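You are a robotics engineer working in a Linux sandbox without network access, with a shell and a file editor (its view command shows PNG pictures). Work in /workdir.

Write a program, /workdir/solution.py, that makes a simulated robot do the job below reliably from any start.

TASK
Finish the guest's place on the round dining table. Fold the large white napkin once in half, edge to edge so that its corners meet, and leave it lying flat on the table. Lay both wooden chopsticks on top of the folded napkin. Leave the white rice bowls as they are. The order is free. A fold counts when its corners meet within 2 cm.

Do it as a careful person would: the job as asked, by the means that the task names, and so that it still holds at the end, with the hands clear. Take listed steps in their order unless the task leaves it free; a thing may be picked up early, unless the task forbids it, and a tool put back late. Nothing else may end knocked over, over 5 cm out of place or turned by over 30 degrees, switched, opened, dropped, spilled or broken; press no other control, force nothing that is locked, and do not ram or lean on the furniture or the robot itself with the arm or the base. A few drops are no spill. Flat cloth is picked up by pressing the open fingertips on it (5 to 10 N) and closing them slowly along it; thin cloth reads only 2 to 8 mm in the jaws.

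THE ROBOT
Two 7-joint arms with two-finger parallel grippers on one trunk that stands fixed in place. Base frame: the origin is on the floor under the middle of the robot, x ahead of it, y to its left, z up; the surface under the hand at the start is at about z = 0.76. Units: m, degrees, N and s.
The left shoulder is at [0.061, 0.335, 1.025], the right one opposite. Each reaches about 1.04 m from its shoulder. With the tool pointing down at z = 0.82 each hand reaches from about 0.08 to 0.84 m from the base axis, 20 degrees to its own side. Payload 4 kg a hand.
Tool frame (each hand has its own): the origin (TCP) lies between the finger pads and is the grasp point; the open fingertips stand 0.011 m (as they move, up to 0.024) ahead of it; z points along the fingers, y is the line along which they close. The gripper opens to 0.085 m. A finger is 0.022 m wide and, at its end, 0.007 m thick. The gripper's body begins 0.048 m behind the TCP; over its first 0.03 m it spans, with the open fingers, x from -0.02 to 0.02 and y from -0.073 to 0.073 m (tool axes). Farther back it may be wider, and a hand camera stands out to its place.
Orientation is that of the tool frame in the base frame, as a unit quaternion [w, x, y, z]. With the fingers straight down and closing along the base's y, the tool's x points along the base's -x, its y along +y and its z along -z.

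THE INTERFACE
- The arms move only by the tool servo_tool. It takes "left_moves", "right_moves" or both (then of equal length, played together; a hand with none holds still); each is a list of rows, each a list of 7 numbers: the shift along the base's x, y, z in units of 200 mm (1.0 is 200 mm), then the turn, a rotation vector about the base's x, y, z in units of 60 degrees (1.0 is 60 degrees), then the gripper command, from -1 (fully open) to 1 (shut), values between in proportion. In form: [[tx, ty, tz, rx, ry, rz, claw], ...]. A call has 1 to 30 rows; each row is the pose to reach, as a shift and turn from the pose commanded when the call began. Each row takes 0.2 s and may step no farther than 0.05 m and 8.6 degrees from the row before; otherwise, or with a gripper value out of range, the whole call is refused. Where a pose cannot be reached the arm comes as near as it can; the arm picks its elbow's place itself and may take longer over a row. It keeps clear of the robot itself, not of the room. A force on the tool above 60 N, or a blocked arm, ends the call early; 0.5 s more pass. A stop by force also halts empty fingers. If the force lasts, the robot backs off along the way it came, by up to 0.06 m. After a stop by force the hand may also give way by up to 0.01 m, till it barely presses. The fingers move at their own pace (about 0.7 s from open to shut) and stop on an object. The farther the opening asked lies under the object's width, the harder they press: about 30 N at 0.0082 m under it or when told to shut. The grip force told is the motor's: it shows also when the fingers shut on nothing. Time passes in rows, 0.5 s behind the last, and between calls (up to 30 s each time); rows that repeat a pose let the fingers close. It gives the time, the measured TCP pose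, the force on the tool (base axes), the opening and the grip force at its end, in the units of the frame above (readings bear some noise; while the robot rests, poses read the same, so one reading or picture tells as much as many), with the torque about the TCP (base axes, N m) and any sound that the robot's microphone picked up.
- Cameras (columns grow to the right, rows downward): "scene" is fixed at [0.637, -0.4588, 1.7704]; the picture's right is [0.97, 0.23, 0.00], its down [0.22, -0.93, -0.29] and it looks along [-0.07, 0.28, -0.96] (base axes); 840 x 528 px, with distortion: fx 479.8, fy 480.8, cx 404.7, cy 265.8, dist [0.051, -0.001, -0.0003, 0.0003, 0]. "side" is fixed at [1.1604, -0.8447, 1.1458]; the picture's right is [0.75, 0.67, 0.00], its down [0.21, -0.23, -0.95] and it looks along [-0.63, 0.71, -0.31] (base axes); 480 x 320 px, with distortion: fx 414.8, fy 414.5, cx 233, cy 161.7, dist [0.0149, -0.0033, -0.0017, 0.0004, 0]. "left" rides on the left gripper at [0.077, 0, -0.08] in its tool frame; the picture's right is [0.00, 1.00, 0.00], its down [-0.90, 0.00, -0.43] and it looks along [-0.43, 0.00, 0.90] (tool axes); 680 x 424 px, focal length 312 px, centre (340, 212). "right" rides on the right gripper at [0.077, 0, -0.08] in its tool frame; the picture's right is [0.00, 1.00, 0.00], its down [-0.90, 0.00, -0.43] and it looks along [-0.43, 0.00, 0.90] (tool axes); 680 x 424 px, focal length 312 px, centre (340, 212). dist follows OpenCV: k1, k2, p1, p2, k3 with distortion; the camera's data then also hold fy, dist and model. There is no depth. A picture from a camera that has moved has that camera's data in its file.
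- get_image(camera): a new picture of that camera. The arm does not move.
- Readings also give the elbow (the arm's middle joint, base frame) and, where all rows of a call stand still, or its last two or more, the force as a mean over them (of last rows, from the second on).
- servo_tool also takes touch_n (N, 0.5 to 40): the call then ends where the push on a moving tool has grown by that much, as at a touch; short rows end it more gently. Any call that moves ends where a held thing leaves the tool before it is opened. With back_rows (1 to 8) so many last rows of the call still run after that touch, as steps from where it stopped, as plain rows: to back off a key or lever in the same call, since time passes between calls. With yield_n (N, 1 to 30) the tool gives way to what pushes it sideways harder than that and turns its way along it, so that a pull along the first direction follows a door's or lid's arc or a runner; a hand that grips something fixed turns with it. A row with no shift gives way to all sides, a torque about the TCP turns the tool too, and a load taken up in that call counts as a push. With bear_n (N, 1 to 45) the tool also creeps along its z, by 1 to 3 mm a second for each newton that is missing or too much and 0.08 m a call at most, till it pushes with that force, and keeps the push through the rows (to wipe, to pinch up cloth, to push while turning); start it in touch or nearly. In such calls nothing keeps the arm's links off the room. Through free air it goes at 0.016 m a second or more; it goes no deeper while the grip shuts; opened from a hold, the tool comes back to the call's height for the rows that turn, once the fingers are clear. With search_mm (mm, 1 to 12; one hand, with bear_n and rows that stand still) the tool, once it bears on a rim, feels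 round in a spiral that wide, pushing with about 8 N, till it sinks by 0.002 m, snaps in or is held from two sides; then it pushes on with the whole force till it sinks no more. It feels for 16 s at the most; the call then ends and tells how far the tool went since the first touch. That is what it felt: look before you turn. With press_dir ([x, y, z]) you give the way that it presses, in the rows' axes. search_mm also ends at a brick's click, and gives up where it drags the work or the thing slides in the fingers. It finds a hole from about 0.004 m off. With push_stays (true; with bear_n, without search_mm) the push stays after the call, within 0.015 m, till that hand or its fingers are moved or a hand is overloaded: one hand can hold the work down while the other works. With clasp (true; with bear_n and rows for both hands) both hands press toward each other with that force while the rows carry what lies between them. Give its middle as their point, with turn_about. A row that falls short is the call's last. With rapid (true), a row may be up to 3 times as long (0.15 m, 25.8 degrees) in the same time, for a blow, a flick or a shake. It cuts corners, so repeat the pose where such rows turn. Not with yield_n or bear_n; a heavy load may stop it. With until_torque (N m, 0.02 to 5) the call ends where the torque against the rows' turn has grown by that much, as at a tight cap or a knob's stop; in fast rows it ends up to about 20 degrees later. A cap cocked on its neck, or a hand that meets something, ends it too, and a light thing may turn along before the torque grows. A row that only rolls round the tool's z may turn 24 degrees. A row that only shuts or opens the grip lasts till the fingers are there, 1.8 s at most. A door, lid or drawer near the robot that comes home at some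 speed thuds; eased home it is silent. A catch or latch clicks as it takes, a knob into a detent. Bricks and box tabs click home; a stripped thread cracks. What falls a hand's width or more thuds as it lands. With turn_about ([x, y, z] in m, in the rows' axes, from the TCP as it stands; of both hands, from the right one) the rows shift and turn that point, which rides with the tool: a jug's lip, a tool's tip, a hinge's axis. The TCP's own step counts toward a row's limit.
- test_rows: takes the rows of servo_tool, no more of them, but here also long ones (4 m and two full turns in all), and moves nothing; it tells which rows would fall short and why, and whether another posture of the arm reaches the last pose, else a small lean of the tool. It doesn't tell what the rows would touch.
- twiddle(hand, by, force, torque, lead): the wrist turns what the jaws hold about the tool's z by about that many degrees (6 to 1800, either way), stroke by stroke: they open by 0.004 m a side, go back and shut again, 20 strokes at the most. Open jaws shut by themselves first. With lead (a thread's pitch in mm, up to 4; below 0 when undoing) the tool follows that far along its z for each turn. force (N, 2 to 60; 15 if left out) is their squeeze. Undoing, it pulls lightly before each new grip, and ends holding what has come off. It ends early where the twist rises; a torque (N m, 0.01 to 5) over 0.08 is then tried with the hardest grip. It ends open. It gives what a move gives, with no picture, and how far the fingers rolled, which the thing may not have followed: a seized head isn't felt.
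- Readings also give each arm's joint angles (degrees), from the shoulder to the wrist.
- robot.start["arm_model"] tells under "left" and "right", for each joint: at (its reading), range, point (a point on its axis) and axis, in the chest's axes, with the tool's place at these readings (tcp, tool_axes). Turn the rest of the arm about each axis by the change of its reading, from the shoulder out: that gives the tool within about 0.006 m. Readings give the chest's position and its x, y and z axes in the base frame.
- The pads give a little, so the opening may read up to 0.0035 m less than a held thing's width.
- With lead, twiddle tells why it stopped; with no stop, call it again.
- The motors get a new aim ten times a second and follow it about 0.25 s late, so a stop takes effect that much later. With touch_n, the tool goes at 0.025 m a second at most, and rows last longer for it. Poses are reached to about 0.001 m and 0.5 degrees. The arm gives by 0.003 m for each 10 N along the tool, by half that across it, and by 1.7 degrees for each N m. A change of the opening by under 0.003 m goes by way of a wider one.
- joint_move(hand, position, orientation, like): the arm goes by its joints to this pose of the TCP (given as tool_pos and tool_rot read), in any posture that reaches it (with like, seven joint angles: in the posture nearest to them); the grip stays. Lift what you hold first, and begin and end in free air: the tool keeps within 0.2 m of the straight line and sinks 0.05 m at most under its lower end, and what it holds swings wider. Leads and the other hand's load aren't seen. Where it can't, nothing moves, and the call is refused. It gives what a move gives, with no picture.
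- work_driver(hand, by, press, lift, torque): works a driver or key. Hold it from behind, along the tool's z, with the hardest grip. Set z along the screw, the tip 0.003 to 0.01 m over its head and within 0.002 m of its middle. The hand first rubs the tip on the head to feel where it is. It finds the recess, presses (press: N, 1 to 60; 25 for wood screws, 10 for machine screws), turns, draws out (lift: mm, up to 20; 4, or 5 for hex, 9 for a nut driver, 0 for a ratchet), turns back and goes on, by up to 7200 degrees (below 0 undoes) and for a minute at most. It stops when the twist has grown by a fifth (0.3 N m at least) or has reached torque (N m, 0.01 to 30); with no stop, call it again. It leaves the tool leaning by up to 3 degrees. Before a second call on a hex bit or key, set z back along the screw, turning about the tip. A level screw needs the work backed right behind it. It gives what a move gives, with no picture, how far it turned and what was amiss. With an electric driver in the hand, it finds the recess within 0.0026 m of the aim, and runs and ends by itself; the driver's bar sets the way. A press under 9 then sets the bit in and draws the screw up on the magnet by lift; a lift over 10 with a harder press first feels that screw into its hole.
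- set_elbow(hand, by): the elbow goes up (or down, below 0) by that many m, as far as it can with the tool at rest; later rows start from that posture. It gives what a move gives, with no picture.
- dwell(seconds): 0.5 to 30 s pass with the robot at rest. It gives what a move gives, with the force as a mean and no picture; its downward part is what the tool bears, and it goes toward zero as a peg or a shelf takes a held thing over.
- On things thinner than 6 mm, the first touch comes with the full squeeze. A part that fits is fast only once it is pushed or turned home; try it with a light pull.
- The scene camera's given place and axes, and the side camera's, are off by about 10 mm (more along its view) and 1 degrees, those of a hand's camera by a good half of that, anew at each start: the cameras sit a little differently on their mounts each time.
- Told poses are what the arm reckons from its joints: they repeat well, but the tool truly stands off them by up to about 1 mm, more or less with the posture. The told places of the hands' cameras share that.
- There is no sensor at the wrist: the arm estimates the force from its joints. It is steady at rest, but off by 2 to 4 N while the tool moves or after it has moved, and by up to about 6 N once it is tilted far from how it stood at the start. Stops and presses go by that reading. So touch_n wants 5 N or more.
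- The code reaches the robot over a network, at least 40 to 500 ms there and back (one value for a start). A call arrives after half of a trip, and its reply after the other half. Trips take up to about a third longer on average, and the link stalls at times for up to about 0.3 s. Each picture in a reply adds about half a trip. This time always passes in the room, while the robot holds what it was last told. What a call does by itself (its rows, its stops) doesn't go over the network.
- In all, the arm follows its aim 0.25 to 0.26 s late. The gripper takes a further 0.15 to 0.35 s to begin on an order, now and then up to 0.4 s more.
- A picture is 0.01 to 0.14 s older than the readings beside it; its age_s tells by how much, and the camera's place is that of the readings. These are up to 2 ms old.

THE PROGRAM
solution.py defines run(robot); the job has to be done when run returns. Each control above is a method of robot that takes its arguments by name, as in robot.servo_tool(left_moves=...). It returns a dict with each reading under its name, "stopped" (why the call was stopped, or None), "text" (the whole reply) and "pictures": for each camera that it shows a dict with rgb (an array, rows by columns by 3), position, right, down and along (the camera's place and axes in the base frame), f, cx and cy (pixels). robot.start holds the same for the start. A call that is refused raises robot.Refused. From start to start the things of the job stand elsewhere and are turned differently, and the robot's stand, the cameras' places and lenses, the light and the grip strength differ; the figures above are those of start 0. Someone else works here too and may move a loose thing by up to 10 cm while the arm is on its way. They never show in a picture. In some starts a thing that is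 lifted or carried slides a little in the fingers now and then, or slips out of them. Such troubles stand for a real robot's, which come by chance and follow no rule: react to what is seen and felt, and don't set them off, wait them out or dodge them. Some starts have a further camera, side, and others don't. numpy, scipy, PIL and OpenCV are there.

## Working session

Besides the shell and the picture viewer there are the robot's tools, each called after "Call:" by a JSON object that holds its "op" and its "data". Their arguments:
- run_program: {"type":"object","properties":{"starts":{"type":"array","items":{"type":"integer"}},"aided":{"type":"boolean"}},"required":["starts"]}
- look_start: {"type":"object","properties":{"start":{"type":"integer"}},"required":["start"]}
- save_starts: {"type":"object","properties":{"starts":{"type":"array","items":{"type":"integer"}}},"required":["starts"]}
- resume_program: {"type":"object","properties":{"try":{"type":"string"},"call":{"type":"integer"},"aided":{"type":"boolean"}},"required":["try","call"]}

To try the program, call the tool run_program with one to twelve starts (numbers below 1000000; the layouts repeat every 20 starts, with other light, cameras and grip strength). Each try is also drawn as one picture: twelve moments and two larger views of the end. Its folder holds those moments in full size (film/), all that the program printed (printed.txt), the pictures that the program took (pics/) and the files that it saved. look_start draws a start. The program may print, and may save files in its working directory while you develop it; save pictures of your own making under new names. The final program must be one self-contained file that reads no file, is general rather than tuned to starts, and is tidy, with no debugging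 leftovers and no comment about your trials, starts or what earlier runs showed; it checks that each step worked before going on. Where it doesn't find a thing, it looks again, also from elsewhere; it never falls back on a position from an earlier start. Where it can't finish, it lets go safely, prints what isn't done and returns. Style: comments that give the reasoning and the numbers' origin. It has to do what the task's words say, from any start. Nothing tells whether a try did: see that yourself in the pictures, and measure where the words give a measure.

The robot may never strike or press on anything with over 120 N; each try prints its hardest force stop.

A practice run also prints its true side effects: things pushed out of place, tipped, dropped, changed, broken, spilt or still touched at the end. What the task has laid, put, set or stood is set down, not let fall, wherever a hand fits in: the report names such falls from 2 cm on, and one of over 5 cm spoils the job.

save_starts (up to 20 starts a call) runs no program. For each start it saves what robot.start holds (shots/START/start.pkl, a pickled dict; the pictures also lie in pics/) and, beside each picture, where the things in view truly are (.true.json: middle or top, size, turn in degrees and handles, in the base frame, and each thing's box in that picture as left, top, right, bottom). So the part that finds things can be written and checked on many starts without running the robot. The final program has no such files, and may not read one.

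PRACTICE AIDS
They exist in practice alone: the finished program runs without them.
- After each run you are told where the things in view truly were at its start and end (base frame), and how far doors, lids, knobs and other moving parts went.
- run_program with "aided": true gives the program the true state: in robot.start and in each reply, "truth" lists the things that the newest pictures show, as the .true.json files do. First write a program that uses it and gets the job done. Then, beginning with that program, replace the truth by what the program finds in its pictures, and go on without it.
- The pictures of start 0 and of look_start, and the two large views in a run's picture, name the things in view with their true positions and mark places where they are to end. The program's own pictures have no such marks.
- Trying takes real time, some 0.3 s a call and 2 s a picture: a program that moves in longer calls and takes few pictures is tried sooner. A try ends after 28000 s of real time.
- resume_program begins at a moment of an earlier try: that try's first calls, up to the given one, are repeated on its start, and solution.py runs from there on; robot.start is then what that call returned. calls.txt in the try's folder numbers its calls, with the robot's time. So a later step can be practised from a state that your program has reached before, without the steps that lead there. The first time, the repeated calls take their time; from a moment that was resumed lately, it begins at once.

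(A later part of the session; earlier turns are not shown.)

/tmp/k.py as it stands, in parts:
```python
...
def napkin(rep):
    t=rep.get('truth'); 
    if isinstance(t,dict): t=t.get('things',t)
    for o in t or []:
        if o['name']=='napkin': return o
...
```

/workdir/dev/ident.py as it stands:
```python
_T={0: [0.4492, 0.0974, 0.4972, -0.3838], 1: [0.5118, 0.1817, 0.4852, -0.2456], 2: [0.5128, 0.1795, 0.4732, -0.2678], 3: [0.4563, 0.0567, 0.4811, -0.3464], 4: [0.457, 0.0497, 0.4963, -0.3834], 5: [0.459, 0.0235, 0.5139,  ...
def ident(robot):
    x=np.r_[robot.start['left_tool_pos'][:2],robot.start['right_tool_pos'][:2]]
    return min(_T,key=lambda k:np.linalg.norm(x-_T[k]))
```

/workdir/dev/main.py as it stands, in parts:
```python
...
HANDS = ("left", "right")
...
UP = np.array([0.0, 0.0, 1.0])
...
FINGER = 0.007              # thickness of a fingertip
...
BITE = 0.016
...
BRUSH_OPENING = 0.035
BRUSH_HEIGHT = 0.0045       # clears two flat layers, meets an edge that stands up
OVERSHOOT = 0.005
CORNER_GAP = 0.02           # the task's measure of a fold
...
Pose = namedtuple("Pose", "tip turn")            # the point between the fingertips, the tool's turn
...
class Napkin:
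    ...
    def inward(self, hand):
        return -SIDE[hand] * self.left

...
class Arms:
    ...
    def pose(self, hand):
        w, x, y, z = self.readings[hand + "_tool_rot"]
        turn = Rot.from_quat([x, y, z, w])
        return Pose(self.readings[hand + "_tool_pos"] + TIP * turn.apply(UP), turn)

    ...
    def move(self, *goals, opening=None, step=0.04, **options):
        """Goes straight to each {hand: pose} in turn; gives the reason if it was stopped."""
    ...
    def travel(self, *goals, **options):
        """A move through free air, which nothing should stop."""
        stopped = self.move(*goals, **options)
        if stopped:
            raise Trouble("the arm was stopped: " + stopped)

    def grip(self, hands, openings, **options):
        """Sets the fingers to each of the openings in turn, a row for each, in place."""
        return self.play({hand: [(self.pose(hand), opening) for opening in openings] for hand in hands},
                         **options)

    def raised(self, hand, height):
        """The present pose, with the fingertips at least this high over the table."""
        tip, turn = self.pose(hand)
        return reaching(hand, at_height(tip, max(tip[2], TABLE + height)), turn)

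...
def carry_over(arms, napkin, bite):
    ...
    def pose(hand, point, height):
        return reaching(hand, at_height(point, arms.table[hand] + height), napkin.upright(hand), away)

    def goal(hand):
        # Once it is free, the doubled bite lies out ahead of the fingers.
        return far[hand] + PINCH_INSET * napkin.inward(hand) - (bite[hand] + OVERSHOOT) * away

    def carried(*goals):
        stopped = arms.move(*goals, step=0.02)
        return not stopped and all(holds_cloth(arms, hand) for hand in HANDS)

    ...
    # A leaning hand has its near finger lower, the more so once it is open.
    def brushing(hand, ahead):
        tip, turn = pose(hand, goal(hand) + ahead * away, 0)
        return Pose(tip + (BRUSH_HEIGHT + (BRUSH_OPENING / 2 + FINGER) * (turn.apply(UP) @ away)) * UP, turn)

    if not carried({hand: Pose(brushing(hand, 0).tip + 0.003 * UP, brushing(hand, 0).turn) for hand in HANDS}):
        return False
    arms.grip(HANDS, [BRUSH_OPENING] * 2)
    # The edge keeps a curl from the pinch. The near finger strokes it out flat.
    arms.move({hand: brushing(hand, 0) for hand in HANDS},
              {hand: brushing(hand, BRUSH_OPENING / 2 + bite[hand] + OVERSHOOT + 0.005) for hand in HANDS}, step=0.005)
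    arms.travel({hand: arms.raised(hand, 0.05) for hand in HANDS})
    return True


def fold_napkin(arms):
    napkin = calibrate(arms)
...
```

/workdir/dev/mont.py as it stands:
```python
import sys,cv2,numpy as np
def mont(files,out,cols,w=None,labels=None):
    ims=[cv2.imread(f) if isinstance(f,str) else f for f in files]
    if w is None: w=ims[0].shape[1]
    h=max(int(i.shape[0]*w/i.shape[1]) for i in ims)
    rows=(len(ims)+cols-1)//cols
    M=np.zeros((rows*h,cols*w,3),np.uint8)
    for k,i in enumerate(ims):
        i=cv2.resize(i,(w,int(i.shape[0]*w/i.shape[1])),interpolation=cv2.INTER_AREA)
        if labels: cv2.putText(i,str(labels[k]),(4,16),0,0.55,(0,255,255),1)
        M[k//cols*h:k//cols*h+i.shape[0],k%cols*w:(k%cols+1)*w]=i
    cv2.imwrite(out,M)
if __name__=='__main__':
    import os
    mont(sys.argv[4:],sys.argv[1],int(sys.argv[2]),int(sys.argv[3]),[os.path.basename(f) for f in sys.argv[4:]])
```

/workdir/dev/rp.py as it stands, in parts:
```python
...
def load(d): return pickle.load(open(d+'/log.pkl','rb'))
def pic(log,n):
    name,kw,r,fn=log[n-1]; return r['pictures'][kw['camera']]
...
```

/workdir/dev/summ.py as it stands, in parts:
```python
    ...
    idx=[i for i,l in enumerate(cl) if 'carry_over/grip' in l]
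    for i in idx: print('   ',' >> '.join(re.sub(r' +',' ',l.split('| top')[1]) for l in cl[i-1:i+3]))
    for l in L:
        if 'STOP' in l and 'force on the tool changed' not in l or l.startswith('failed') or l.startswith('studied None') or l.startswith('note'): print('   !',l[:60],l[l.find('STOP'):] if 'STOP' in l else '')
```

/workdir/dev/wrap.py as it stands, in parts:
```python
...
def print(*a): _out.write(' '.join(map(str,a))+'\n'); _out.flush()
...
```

```bash
cd /workdir/dev && python - <<'E'
s=open('main.py').read()
a=s.index("    def brushing(hand, ahead):"); b=s.index("    return True\n\n\ndef fold_napkin")
s=s[:a]+'''    def brushing(hand, ahead, height, aside=0):
        tip, turn = pose(hand, goal(hand) + ahead * away - aside * napkin.inward(hand), height)
        return Pose(tip + (BRUSH_OPENING / 2 + FINGER) * (turn.apply(UP) @ away) * UP, turn)

    if not carried({hand: brushing(hand, 0, 0.0075) for hand in HANDS}):
        return False
    arms.grip(HANDS, [BRUSH_OPENING] * 2)
    # The edge keeps a curl from the pinch. The near finger strokes it out flat.
    for aside, height in STROKES:
        arms.move({hand: brushing(hand, 0, arms.pose(hand).tip[2] - arms.table[hand], aside) for hand in HANDS})
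        arms.move({hand: brushing(hand, 0, height, aside) for hand in HANDS},
                  {hand: brushing(hand, BRUSH_OPENING / 2 + bite[hand] + 0.012, height, aside) for hand in HANDS}, step=0.005)
        arms.travel({hand: arms.raised(hand, 0.03) for hand in HANDS})
'''+s[b:]
s=s.replace("BRUSH_HEIGHT = 0.0045 ","STROKES = [(0.008, 0.0045)]").replace("OVERSHOOT = 0.005","OVERSHOOT = 0.002")
open('main.py','w').write(s)
E
cat > x1.py <<'E'
VAR={0:dict(STROKES=[(0.008,0.0045)]),1:dict(STROKES=[(0.008,0.0045)]),2:dict(STROKES=[(0.008,0.0045)],BITE=0.0145),3:dict(STROKES=[(0.008,0.0045)],BITE=0.013),
4:dict(STROKES=[(0.008,0.003)]),5:dict(STROKES=[(0.008,0.003)]),6:dict(STROKES=[(0.008,0.003)],BITE=0.0145),7:dict(STROKES=[(0.008,0.003)],BITE=0.013),
8:dict(STROKES=[(0.008,0.005),(0.008,0.003)]),10:dict(STROKES=[(0.008,0.005),(0.008,0.003)],BITE=0.0145),11:dict(STROKES=[(0.008,0.005),(0.008,0.002)],BITE=0.0145),12:dict(STROKES=[(0.008,0.005),(0.008,0.003)],BITE=0.0115)}
def _setup(R):
    V=VAR[ident(R)]; globals().update(V); print('note',V)
    def hook(s,name,kw):
        if s.log and s.log[-1][0]=='servo_tool' and 'carry_over' in s.log[-1][3] and (s.log[-1][3][-1]=='grip' or 'travel' in s.log[-1][3]):
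            for h in HANDS: s.log.append(('get_image',dict(camera=h),s._r.get_image(camera=h),['extra']))
    R.hook=hook
def lay_chopsticks(*a): pass
E
sed -i 's/cl\[i-1:i+3\]/[l for l in cl[i-1:i+9] if "carried" in l or "grip" in l or "travel" in l]/; s/l\[:60\],l\[l.find/l[:90],l[l.find/' summ.py
cat main.py wrap.py ident.py x1.py > ../solution.py
```

```text
(no output)
```

Call:
{"op": "run_program", "data": {"starts": [0,1,2,3,4,5,6,7,8,10,11,12], "aided": true}}

```text
start 0: the program ran to its end; ended at 70 s after 43 calls; force stops 0; side effects: none; picture: runs/011_start0/film.png
truly, at the start (base frame, m): napkin middle [0.695, -0.024, 0.76], its own corners [[0.858, 0.09, 0.761], [0.581, 0.131, 0.763], [0.536, -0.138, 0.761], [0.815, -0.18, 0.761]], 96% lying open; dining table top [0.72, -0.1, 0.76], turned 180.0 degrees; chopstick middle [0.538, -0.482, 0.763], turned 104.0 degrees; chopstick middle [0.704, -0.211, 0.763], turned 8.0 degrees; rice bowl middle [0.64, -0.56, 0.789], turned 180.0 degrees
truly, at the end (base frame, m): napkin middle [0.707, -0.027, 0.762], its own corners [[0.794, 0.096, 0.761], [0.801, 0.098, 0.761], [0.756, -0.174, 0.769], [0.749, -0.171, 0.761]], 51% lying open; dining table top [0.72, -0.1, 0.76], turned 180.0 degrees; chopstick middle [0.538, -0.482, 0.763], turned 104.0 degrees; chopstick middle [0.704, -0.211, 0.763], turned 8.0 degrees

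start 1: the program ran to its end; ended at 87 s after 43 calls; force stops 0; side effects: none; picture: runs/011_start1/film.png
truly, at the start (base frame, m): napkin middle [0.645, 0.026, 0.76], its own corners [[0.808, 0.14, 0.761], [0.531, 0.181, 0.763], [0.486, -0.088, 0.761], [0.765, -0.13, 0.761]], 96% lying open; dining table top [0.67, -0.05, 0.76], turned 180.0 degrees; chopstick middle [0.654, -0.211, 0.763], turned -2.0 degrees; chopstick middle [0.603, -0.285, 0.763], turned 171.0 degrees; rice bowl middle [0.59, -0.401, 0.789], turned 180.0 degrees
truly, at the end (base frame, m): napkin middle [0.654, 0.023, 0.762], its own corners [[0.746, 0.146, 0.761], [0.744, 0.15, 0.762], [0.698, -0.122, 0.769], [0.701, -0.121, 0.761]], 50% lying open; dining table top [0.67, -0.05, 0.76], turned 180.0 degrees; chopstick middle [0.654, -0.211, 0.763], turned -2.0 degrees; chopstick middle [0.603, -0.285, 0.763], turned 171.0 degrees; rice bowl middle [0.59, -0.401, 0.789], turned 180.0 degrees

start 2: the program ran to its end; ended at 79 s after 43 calls; force stops 0; side effects: none; picture: runs/011_start2/film.png
truly, at the start (base frame, m): napkin middle [0.645, 0.026, 0.76], its own corners [[0.808, 0.14, 0.761], [0.531, 0.181, 0.763], [0.486, -0.088, 0.761], [0.765, -0.13, 0.761]], 96% lying open; dining table top [0.67, -0.05, 0.76], turned 180.0 degrees; chopstick middle [0.574, -0.255, 0.763], turned 176.0 degrees; chopstick middle [0.557, -0.208, 0.763], turned -171.0 degrees; rice bowl middle [0.743, -0.43, 0.789], turned 180.0 degrees
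truly, at the end (base frame, m): napkin middle [0.652, 0.021, 0.762], its own corners [[0.742, 0.145, 0.761], [0.741, 0.148, 0.767], [0.695, -0.125, 0.769], [0.695, -0.123, 0.761]], 50% lying open; dining table top [0.67, -0.05, 0.76], turned 180.0 degrees; chopstick middle [0.574, -0.255, 0.763], turned 176.0 degrees; chopstick middle [0.557, -0.208, 0.763], turned -171.0 degrees

start 3: the program ran to its end; ended at 86 s after 51 calls; force stops 0; side effects: none; picture: runs/011_start3/film.png
truly, at the start (base frame, m): napkin middle [0.645, -0.024, 0.76], its own corners [[0.808, 0.09, 0.761], [0.531, 0.131, 0.763], [0.486, -0.138, 0.761], [0.765, -0.18, 0.761]], 96% lying open; dining table top [0.67, -0.1, 0.76], turned 180.0 degrees; chopstick middle [0.509, -0.355, 0.763], turned 174.0 degrees; chopstick middle [0.587, -0.303, 0.763], turned -178.0 degrees; rice bowl middle [0.59, -0.641, 0.789], turned 180.0 degrees
truly, at the end (base frame, m): napkin middle [0.653, -0.037, 0.762], its own corners [[0.745, 0.089, 0.761], [0.747, 0.086, 0.767], [0.692, -0.186, 0.769], [0.697, -0.18, 0.761]], 50% lying open; dining table top [0.67, -0.1, 0.76], turned 180.0 degrees; chopstick middle [0.509, -0.355, 0.763], turned 174.0 degrees; chopstick middle [0.587, -0.303, 0.763], turned -178.0 degrees

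start 4: the program ran to its end; ended at 61 s after 43 calls; force stops 0; side effects: none; picture: runs/011_start4/film.png
truly, at the start (base frame, m): napkin middle [0.695, -0.024, 0.76], its own corners [[0.858, 0.09, 0.761], [0.581, 0.131, 0.763], [0.536, -0.138, 0.761], [0.815, -0.18, 0.761]], 96% lying open; dining table top [0.72, -0.1, 0.76], turned 180.0 degrees; chopstick middle [0.55, -0.254, 0.763], turned 165.0 degrees; chopstick middle [0.665, -0.382, 0.763], turned -7.0 degrees; rice bowl middle [0.606, -0.48, 0.789], turned 180.0 degrees
truly, at the end (base frame, m): napkin middle [0.707, -0.035, 0.762], its own corners [[0.799, 0.088, 0.761], [0.803, 0.086, 0.762], [0.747, -0.183, 0.769], [0.749, -0.179, 0.761]], 50% lying open; dining table top [0.72, -0.1, 0.76], turned 180.0 degrees; chopstick middle [0.55, -0.254, 0.763], turned 165.0 degrees; chopstick middle [0.665, -0.382, 0.763], turned -7.0 degrees

start 5: the program ran to its end; ended at 71 s after 43 calls; force stops 0; side effects: none; picture: runs/011_start5/film.png
truly, at the start (base frame, m): napkin middle [0.645, -0.024, 0.76], its own corners [[0.808, 0.09, 0.761], [0.531, 0.131, 0.763], [0.486, -0.138, 0.761], [0.765, -0.18, 0.761]], 96% lying open; dining table top [0.67, -0.1, 0.76], turned -180.0 degrees; chopstick middle [0.534, -0.44, 0.763], turned 175.0 degrees; chopstick middle [0.679, -0.285, 0.763], turned 10.0 degrees; rice bowl middle [0.59, -0.539, 0.789], turned -180.0 degrees
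truly, at the end (base frame, m): napkin middle [0.651, -0.028, 0.762], its own corners [[0.742, 0.096, 0.761], [0.743, 0.098, 0.763], [0.696, -0.174, 0.769], [0.698, -0.171, 0.761]], 49% lying open; dining table top [0.67, -0.1, 0.76], turned -180.0 degrees; chopstick middle [0.534, -0.44, 0.763], turned 175.0 degrees; chopstick middle [0.679, -0.285, 0.763], turned 10.0 degrees

start 6: the program ran to its end; ended at 77 s after 43 calls; force stops 0; side effects: none; picture: runs/011_start6/film.png
truly, at the start (base frame, m): napkin middle [0.695, 0.026, 0.76], its own corners [[0.858, 0.14, 0.761], [0.581, 0.181, 0.763], [0.536, -0.088, 0.761], [0.815, -0.13, 0.761]], 96% lying open; dining table top [0.72, -0.05, 0.76], turned 180.0 degrees; chopstick middle [0.573, -0.229, 0.763], turned 9.0 degrees; chopstick middle [0.725, -0.306, 0.763], turned -166.0 degrees; rice bowl middle [0.64, -0.576, 0.789], turned 180.0 degrees
truly, at the end (base frame, m): napkin middle [0.704, 0.011, 0.762], its own corners [[0.801, 0.132, 0.761], [0.797, 0.133, 0.766], [0.741, -0.136, 0.769], [0.748, -0.134, 0.761]], 49% lying open; dining table top [0.72, -0.05, 0.76], turned 180.0 degrees; chopstick middle [0.573, -0.229, 0.763], turned 9.0 degrees; chopstick middle [0.725, -0.306, 0.763], turned -166.0 degrees

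start 7: the program ran to its end; ended at 50 s after 23 calls; force stops 0; side effects: napkin is still touched; picture: runs/011_start7/film.png
truly, at the start (base frame, m): napkin middle [0.645, 0.026, 0.76], its own corners [[0.808, 0.14, 0.761], [0.531, 0.181, 0.763], [0.486, -0.088, 0.761], [0.765, -0.13, 0.761]], 96% lying open; dining table top [0.67, -0.05, 0.76], turned -180.0 degrees; chopstick middle [0.727, -0.266, 0.763], turned 72.0 degrees; chopstick middle [0.629, -0.285, 0.763], turned -76.0 degrees; rice bowl middle [0.59, -0.496, 0.789], turned -180.0 degrees
truly, at the end (base frame, m): napkin middle [0.606, 0.022, 0.787], its own corners [[0.751, 0.131, 0.761], [0.586, 0.169, 0.877], [0.545, -0.098, 0.875], [0.695, -0.135, 0.761]], 61% lying open; dining table top [0.67, -0.05, 0.76], turned -180.0 degrees; chopstick middle [0.727, -0.266, 0.763], turned 72.0 degrees; chopstick middle [0.629, -0.285, 0.763], turned -76.0 degrees; rice bowl middle [0.59, -0.496, 0.789], turned -180.0 degrees

start 8: the program ran to its end; ended at 70 s after 48 calls; force stops 0; side effects: none; picture: runs/011_start8/film.png
truly, at the start (base frame, m): napkin middle [0.645, 0.026, 0.76], its own corners [[0.808, 0.14, 0.761], [0.531, 0.181, 0.763], [0.486, -0.088, 0.761], [0.765, -0.13, 0.761]], 96% lying open; dining table top [0.67, -0.05, 0.76], turned 180.0 degrees; chopstick middle [0.744, -0.425, 0.763], turned 71.0 degrees; chopstick middle [0.573, -0.167, 0.763], turned 11.0 degrees; rice bowl middle [0.59, -0.63, 0.789], turned 180.0 degrees
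truly, at the end (base frame, m): napkin middle [0.657, 0.015, 0.762], its own corners [[0.75, 0.138, 0.761], [0.754, 0.138, 0.763], [0.698, -0.134, 0.767], [0.699, -0.129, 0.761]], 50% lying open; dining table top [0.67, -0.05, 0.76], turned 180.0 degrees; chopstick middle [0.744, -0.425, 0.763], turned 71.0 degrees; chopstick middle [0.573, -0.167, 0.763], turned 11.0 degrees

start 10: the program ran to its end; ended at 49 s after 23 calls; force stops 0; side effects: napkin is still touched; picture: runs/011_start10/film.png
truly, at the start (base frame, m): napkin middle [0.645, 0.026, 0.76], its own corners [[0.808, 0.14, 0.761], [0.531, 0.181, 0.763], [0.486, -0.088, 0.761], [0.765, -0.13, 0.761]], 96% lying open; dining table top [0.67, -0.05, 0.76], turned 180.0 degrees; chopstick middle [0.478, -0.285, 0.763], turned 83.0 degrees; chopstick middle [0.661, -0.298, 0.763], turned 10.0 degrees; rice bowl middle [0.59, -0.587, 0.789], turned 180.0 degrees
truly, at the end (base frame, m): napkin middle [0.607, 0.021, 0.788], its own corners [[0.75, 0.13, 0.761], [0.587, 0.171, 0.876], [0.543, -0.096, 0.876], [0.692, -0.136, 0.761]], 60% lying open; dining table top [0.67, -0.05, 0.76], turned 180.0 degrees; chopstick middle [0.478, -0.285, 0.763], turned 83.0 degrees; chopstick middle [0.661, -0.298, 0.763], turned 10.0 degrees

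start 11: the program ran to its end; ended at 80 s after 48 calls; force stops 0; side effects: none; picture: runs/011_start11/film.png
truly, at the start (base frame, m): napkin middle [0.645, 0.026, 0.76], its own corners [[0.808, 0.14, 0.761], [0.531, 0.181, 0.763], [0.486, -0.088, 0.761], [0.765, -0.13, 0.761]], 96% lying open; dining table top [0.67, -0.05, 0.76], turned 180.0 degrees; chopstick middle [0.532, -0.311, 0.763], turned 12.0 degrees; chopstick middle [0.651, -0.216, 0.763], turned 16.0 degrees; rice bowl middle [0.669, -0.43, 0.789], turned 180.0 degrees
truly, at the end (base frame, m): napkin middle [0.66, 0.009, 0.762], its own corners [[0.757, 0.131, 0.761], [0.75, 0.135, 0.765], [0.708, -0.136, 0.767], [0.71, -0.135, 0.761]], 49% lying open; dining table top [0.67, -0.05, 0.76], turned 180.0 degrees; chopstick middle [0.532, -0.311, 0.763], turned 12.0 degrees; chopstick middle [0.651, -0.216, 0.763], turned 16.0 degrees; rice bowl middle [0.669, -0.43, 0.789], turned 180.0 degrees

start 12: the program ran to its end; ended at 90 s after 56 calls; force stops 0; side effects: none; picture: runs/011_start12/film.png
truly, at the start (base frame, m): napkin middle [0.645, -0.024, 0.76], its own corners [[0.808, 0.09, 0.761], [0.531, 0.131, 0.763], [0.486, -0.138, 0.761], [0.765, -0.18, 0.761]], 96% lying open; dining table top [0.67, -0.1, 0.76], turned -180.0 degrees; chopstick middle [0.612, -0.334, 0.763], turned 0.0 degrees; chopstick middle [0.597, -0.438, 0.763], turned -33.0 degrees; rice bowl middle [0.59, -0.605, 0.789], turned -180.0 degrees
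truly, at the end (base frame, m): napkin middle [0.648, -0.03, 0.762], its own corners [[0.736, 0.098, 0.761], [0.741, 0.097, 0.767], [0.696, -0.175, 0.773], [0.697, -0.171, 0.761]], 50% lying open; dining table top [0.67, -0.1, 0.76], turned -180.0 degrees; chopstick middle [0.612, -0.334, 0.763], turned 0.0 degrees; chopstick middle [0.597, -0.438, 0.763], turned -33.0 degrees
```

```bash
cd /workdir/dev && python summ.py 011; cat > ex.py <<'E'
from rp import *
import glob
def extras(ds,h,out,cols,w=300,box=(200,130,280,200)):
    ims=[];lab=[]
    for d in ds:
        st,log=load(d)
        ns=[i+1 for i,e in enumerate(log) if e[3]==['extra'] and e[1]['camera']==h]
        for n in (ns[0],ns[-1]):
            i=pic(log,n)['rgb'][box[1]:box[1]+box[3],box[0]:box[0]+box[2],::-1]
            i=cv2.resize(np.ascontiguousarray(i),(w,w*box[3]//box[2]),interpolation=cv2.INTER_CUBIC)
            ims.append(cv2.convertScaleAbs(i,alpha=235/np.percentile(i,99.5))); lab.append(d[-7:]+' '+str(n))
    mont(ims,out,cols,w,lab)
if __name__=='__main__':
    extras(sorted(glob.glob(f'../runs/{sys.argv[1]}_start*'),key=lambda d:int(d.split('start')[1])),sys.argv[2],'m1.png',6,box=(240,150,240,160))
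E
python ex.py 011 right
```

```text
== 011_start0 | Done: the napkin is folded and both chopsticks lie on it. | calls 39
   bite [['0.0186', '0.0164']] farNone [0, 0] gaps [['0.0068', '0.0111', '0.0043']]
     0.783 L [-20 9 21] R [-16 1 7] >>  0.777 L [-2 4 16] R [-3 1 14] >>  0.772 L [ 7 -3 0] R [ 7 -1 8]
   ! note {'STROKES': [(0.008, 0.0045)]} 
== 011_start1 | Done: the napkin is folded and both chopsticks lie on it. | calls 39
   bite [['0.0165', '0.0175']] farNone [0, 0] gaps [['0.0019', '-0.0041', '0.0057']]
     0.778 L [-19 8 17] R [-16 2 6] >>  0.772 L [-4 0 5] R [-9 -1 7] >>  0.772 L [-3 -4 1] R [-3 -1 8]
   ! note {'STROKES': [(0.008, 0.0045)]} 
== 011_start2 | Done: the napkin is folded and both chopsticks lie on it. | calls 39
   bite [['0.0163', '0.0151']] farNone [0, 1] gaps [['-0.0054', '-0.0017', '0.0036']]
     0.783 L [-18 1 10] R [-14 1 6] >>  0.773 L [-7 -1 12] R [-7 -1 7] >>  0.773 L [-1 -3 6] R [ 0 -2 8]
   ! note {'STROKES': [(0.008, 0.0045)], 'BITE': 0.0145} 
== 011_start3 | Done: the napkin is folded and both chopsticks lie on it. | calls 47
   bite [['0.0131', '0.0145'], ['0.0152']] farNone [0, 0] gaps [['0.0019', '-0.0053', '0.0057']]
     0.783 L [-17 3 9] R [-16 3 6] >>  0.774 L [-5 4 13] R [-13 -5 7] >>  0.772 L [2 3 6] R [-4 -7 8]
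   ! note {'STROKES': [(0.008, 0.0045)], 'BITE': 0.013} 
== 011_start4 | Done: the napkin is folded and both chopsticks lie on it. | calls 39
   bite [['0.0179', '0.0169']] farNone [0, 1] gaps [['-0.0024', '0.0008', '0.0033']]
     0.779 L [-18 6 17] R [-16 1 5] >>  0.773 L [3 2 2] R [-11 -4 7] >>  0.773 L [4 1 1] R [-1 -4 8]
   ! note {'STROKES': [(0.008, 0.003)]} 
== 011_start5 | Done: the napkin is folded and both chopsticks lie on it. | calls 39
   bite [['0.0173', '0.0175']] farNone [0, 0] gaps [['0.0001', '-0.0025', '0.0019']]
     0.779 L [-19 8 18] R [-18 1 7] >>  0.772 L [-1 3 7] R [-11 -2 7] >>  0.772 L [ 1 -2 2] R [-2 -3 8]
   ! note {'STROKES': [(0.008, 0.003)]} 
== 011_start6 | Done: the napkin is folded and both chopsticks lie on it. | calls 39
   bite [['0.0161', '0.0147']] farNone [0, 0] gaps [['-0.0065', '-0.0025', '0.0095']]
     0.775 L [-16 0 12] R [-19 -1 6] >>  0.773 L [-5 0 6] R [-14 -2 7] >>  0.773 L [-4 0 5] R [-7 -3 8]
   ! note {'STROKES': [(0.008, 0.003)], 'BITE': 0.0145} 
== 011_start7 | Not done: slipped | calls 23
   bite [['0.0138', '0.0139']] farNone [] gaps []
   ! note {'STROKES': [(0.008, 0.003)], 'BITE': 0.013} 
== 011_start8 | Done: the napkin is folded and both chopsticks lie on it. | calls 42
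   bite [['0.0172', '0.0172']] farNone [0, 1] gaps [['-0.0008', '0.0029', '0.0001']]
     0.781 L [-20 3 11] R [-17 1 6] >>  0.772 L [-2 -1 5] R [-11 -3 7] >>  0.772 L [ 1 -1 1] R [-3 -3 7] >>  0.772 L [ 4 -1 2] R [ 0 -5 6]
   ! note {'STROKES': [(0.008, 0.005), (0.008, 0.003)]} 
== 011_start10 | Not done: slipped | calls 23
   bite [['0.015', '0.0155']] farNone [] gaps []
   ! note {'STROKES': [(0.008, 0.005), (0.008, 0.003)], 'BITE': 0.0145} 
== 011_start11 | Done: the napkin is folded and both chopsticks lie on it. | calls 42
   bite [['0.0144', '0.0157']] farNone [0, 0] gaps [['0.0109', '0.0035', '0.0059']]
     0.774 L [-16 0 8] R [-18 -1 5] >>  0.774 L [-9 -3 5] R [-14 -1 7] >>  0.774 L [-8 -2 5] R [-3 -1 7] >>  0.773 L [-8 -3 4] R [-2 -1 6]
   ! note {'STROKES': [(0.008, 0.005), (0.008, 0.002)], 'BITE': 0.0145} 
== 011_start12 | Done: the napkin is folded and both chopsticks lie on it. | calls 50
   bite [['0.0127', '0.0122'], ['0.0139']] farNone [0, 1] gaps [['0.0038', '0.0028', '0.0036']]
     0.777 L [-21 4 6] R [-30 10 2] >>  0.776 L [-8 2 15] R [-34 8 6] >>  0.775 L [1 1 9] R [-3 -3 14] >>  0.773 L [5 0 6] R [ 0 -4 12]
   ! note {'STROKES': [(0.008, 0.005), (0.008, 0.003)], 'BITE': 0.0115} 
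   !  22 pinch_corners/move                t 48 l [526.6, 118.5, 791.6] Fz -0 w 0.0 g 18 r [485 STOP stopped in row 2 (left hand): the held thing left the tool; the commanTraceback (most recent call last):
  File "/workdir/dev/ex.py", line 14, in <module>
    extras(sorted(glob.glob(f'../runs/{sys.argv[1]}_start*'),key=lambda d:int(d.split('start')[1])),sys.argv[2],'m1.png',6,box=(240,150,240,160))
    ~~~~~~^^^^^^^^^^^^^^^^^^^^^^^^^^^^^^^^^^^^^^^^^^^^^^^^^^^^^^^^^^^^^^^^^^^^^^^^^^^^^^^^^^^^^^^^^^^^^^^^^^^^^^^^^^^^^^^^^^^^^^^^^^^^^^^^^^^^^^^
  File "/workdir/dev/ex.py", line 8, in extras
    for n in (ns[0],ns[-1]):
              ~~^^^
IndexError: list index out of range
```

View /workdir/dev/m1.png

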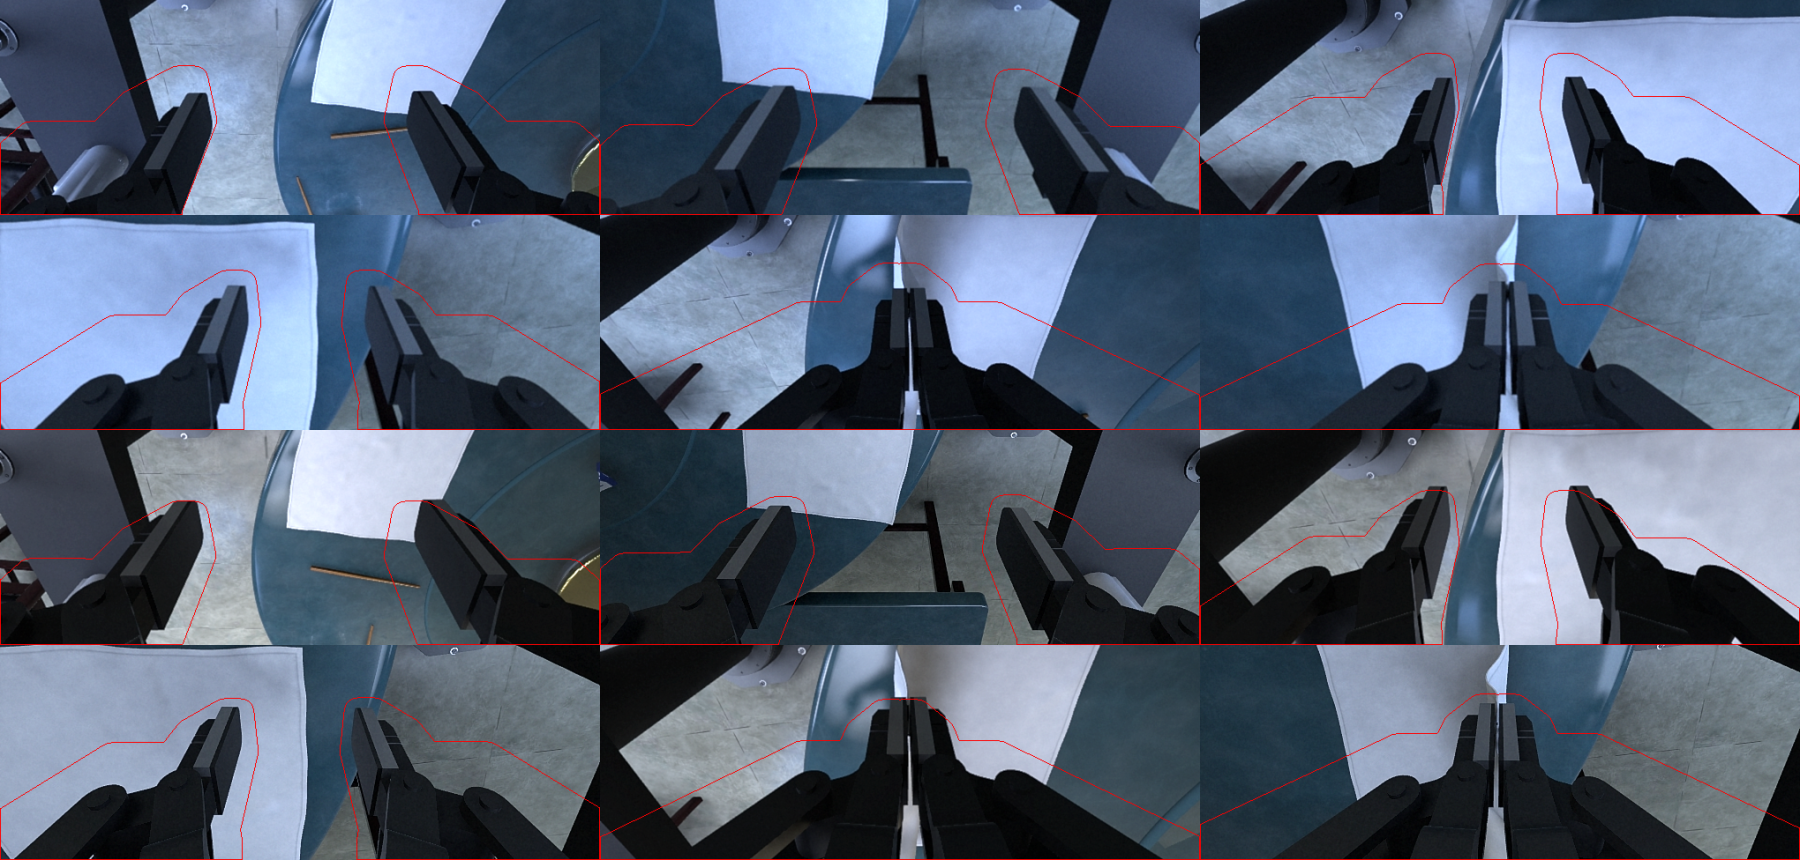

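```bash
cd /workdir/dev && for k in 7 10 12 3; do grep -e pinch_corners/[gm] -e carried ../runs/011_start$k/out.txt | cut -c1-250 | head -12; echo; done; sed -i 's/        for n in (ns\[0\],ns\[-1\]):/        for n in ns[:1]+ns[-1:]:/' ex.py; python ex.py 011 right
```

```text
 19 pinch_corners/move                t 40 l [528.1, 169.4, 789.1] Fz 1 w 24.4 g 0 r [490.7, -76.1, 788.2] Fz 2 w 24.4 g 0 | top 0.763 L [-280    0    2] R [-281    0    0]
 20 pinch_corners/grip                t 42 l [529.1, 168.9, 785.0] Fz 6 w 24.4 g 0 r [491.0, -75.8, 785.2] Fz 6 w 23.9 g 0 | top 0.762 L [-280    0    1] R [-281    0    0]
 21 pinch_corners/grip                t 46 l [530.3, 168.7, 785.0] Fz 6 w 0.7 g 38 r [492.8, -75.8, 785.4] Fz 7 w 1.6 g 37 | top 0.768 L [-271    4    1] R [-274   -2   -1]
 22 pinch_corners/move                t 47 l [525.9, 168.2, 791.6] Fz -1 w 0.7 g 37 r [487.9, -76.8, 791.9] Fz -1 w 1.6 g 37 | top 0.774 L [-274    3    8] R [-273    0    6]
 23 carried/move                      t 50 l [584.6, 158.7, 900.4] Fz -2 w 0.5 g 36 r [546.8, -85.7, 900.7] Fz 1 w 1.6 g 36 | top 0.883 L [-169  -13  116] R [-154   14  114]

 19 pinch_corners/move                t 40 l [528.9, 167.0, 788.4] Fz 1 w 24.4 g 0 r [489.6, -75.3, 788.8] Fz -1 w 24.4 g 0 | top 0.763 L [-280    0    2] R [-282    0    0]
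 20 pinch_corners/grip                t 41 l [529.7, 166.2, 784.1] Fz 5 w 24.4 g 1 r [490.9, -75.1, 784.7] Fz 8 w 24.4 g 0 | top 0.763 L [-279    0    2] R [-281    0    0]
 21 pinch_corners/grip                t 44 l [531.1, 166.5, 784.4] Fz 5 w 0.7 g 44 r [492.5, -74.4, 785.1] Fz 7 w 1.6 g 44 | top 0.77 L [-273    1    0] R [-274    4   -1]
 22 pinch_corners/move                t 46 l [527.5, 166.3, 792.0] Fz 0 w 0.7 g 44 r [486.9, -76.1, 790.6] Fz 0 w 1.6 g 44 | top 0.776 L [-273   -3    8] R [-273    6    4]
 23 carried/move                      t 49 l [585.8, 157.3, 899.5] Fz 0 w 0.5 g 44 r [545.0, -85.3, 900.6] Fz 2 w 1.6 g 44 | top 0.885 L [-166  -17  115] R [-153   18  115]

 19 pinch_corners/move                t 36 l [527.5, 117.9, 788.9] Fz 0 w 24.4 g 0 r [488.1, -125.2, 789.0] Fz 1 w 24.4 g 0 | top 0.763 L [-280    0    2] R [-282    0    0]
 20 pinch_corners/grip                t 38 l [528.7, 117.6, 784.8] Fz 7 w 24.7 g 0 r [488.5, -125.1, 784.5] Fz 7 w 24.4 g 0 | top 0.762 L [-280    0    1] R [-282    0    0]
 21 pinch_corners/grip                t 46 l [529.2, 116.7, 785.3] Fz 7 w 0.0 g 18 r [489.5, -124.5, 785.1] Fz 8 w 1.6 g 11 | top 0.768 L [-276    1   -1] R [-276    7   -1]
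 22 pinch_corners/move                t 48 l [526.6, 118.5, 791.6] Fz -0 w 0.0 g 18 r [485.9, -126.7, 790.5] Fz -1 w 1.6 g 11 | top 0.773 L [-285    0    0] R [-286    9    0] STOP stopped in row 2 (left hand): the held thing left the tool; the comma
 23 pinch_corners/grip                t 49 l [526.6, 118.5, 791.4] Fz -0 w 23.9 g 0 | top 0.773 L [-285    0    0] R [-286    9    0]
 27 pinch_corners/move                t 53 l [517.1, 118.4, 789.0] Fz 0 w 23.9 g 0 | top 0.773 L [-285    0    0] R [-286    9    0]
 28 pinch_corners/grip                t 55 l [517.7, 118.1, 784.9] Fz 6 w 23.9 g 0 | top 0.773 L [-283    0    4] R [-286    9    0]
 29 pinch_corners/grip                t 58 l [519.2, 117.7, 785.2] Fz 6 w 1.3 g 22 | top 0.773 L [-277   11  -10] R [-286    6    0]
 30 pinch_corners/move                t 60 l [515.2, 119.1, 791.2] Fz -1 w 1.3 g 22 | top 0.775 L [-279   12   -3] R [-286    3    0]
 31 carried/move                      t 62 l [573.2, 109.6, 899.4] Fz -2 w 1.3 g 22 r [544.8, -136.5, 898.9] Fz 0 w 1.6 g 10 | top 0.881 L [-163    3  106] R [-166    9   98]
 34 carried/move                      t 65 l [615.4, 104.2, 894.0] Fz 2 w 1.3 g 22 r [584.3, -139.0, 894.9] Fz 0 w 1.6 g 11 | top 0.876 L [-121    2  101] R [-127   11   94]
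 35 carried/move                      t 66 l [660.6, 96.7, 869.2] Fz 1 w 1.3 g 21 r [628.6, -147.6, 868.3] Fz 1 w 1.6 g 11 | top 0.854 L [-75   2  77] R [-80  10  67]

 19 pinch_corners/move                t 38 l [528.3, 116.5, 788.9] Fz 2 w 24.4 g 0 r [490.3, -124.7, 789.0] Fz -0 w 24.4 g 0 | top 0.763 L [-280    0    2] R [-282    0    0]
 20 pinch_corners/grip                t 40 l [528.1, 116.6, 784.9] Fz 5 w 24.4 g 0 r [491.1, -124.5, 784.7] Fz 7 w 24.4 g 0 | top 0.762 L [-280    0    1] R [-281    0    0]
 21 pinch_corners/grip                t 44 l [529.5, 116.2, 785.2] Fz 6 w 0.8 g 36 r [492.6, -124.3, 785.1] Fz 7 w 1.6 g 36 | top 0.77 L [-273    4    2] R [-274    4   -1]
 22 pinch_corners/move                t 46 l [527.0, 116.9, 792.7] Fz 0 w 0.4 g 36 r [487.2, -125.7, 791.8] Fz -1 w 1.6 g 36 | top 0.777 L [-272   -1    9] R [-273    6    6]
 23 pinch_corners/grip                t 47 l [527.1, 116.9, 792.5] Fz 1 w 23.6 g 0 | top 0.777 L [-281   -2    6] R [-273    6    6]
 27 pinch_corners/move                t 52 l [519.6, 118.5, 788.7] Fz 1 w 23.6 g 0 | top 0.777 L [-281   -2    6] R [-273    6    6]
 28 pinch_corners/grip                t 54 l [520.4, 118.2, 784.9] Fz 7 w 23.6 g 0 | top 0.777 L [-281   -1    8] R [-273    6    6]
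 29 pinch_corners/grip                t 58 l [521.4, 117.7, 784.9] Fz 6 w 1.2 g 36 | top 0.777 L [-269   12  -12] R [-271    1    6]
 30 pinch_corners/move                t 59 l [518.4, 119.5, 792.4] Fz 0 w 1.2 g 35 | top 0.777 L [-275    8    0] R [-271    1    6]
 31 carried/move                      t 62 l [576.5, 109.7, 899.7] Fz 2 w 1.2 g 36 r [545.3, -134.4, 900.3] Fz 0 w 1.6 g 36 | top 0.886 L [-168  -10  114] R [-156   12  114]
 34 carried/move                      t 64 l [624.5, 91.1, 894.1] Fz 1 w 1.2 g 36 r [583.4, -149.7, 894.2] Fz -0 w 1.6 g 36 | top 0.881 L [-119    2  108] R [-116    3  108]
 35 carried/move                      t 66 l [668.0, 84.0, 868.9] Fz 1 w 1.2 g 36 r [628.6, -156.9, 869.2] Fz -1 w 1.6 g 36 | top 0.854 L [-76   2  83] R [-70   3  83]
```

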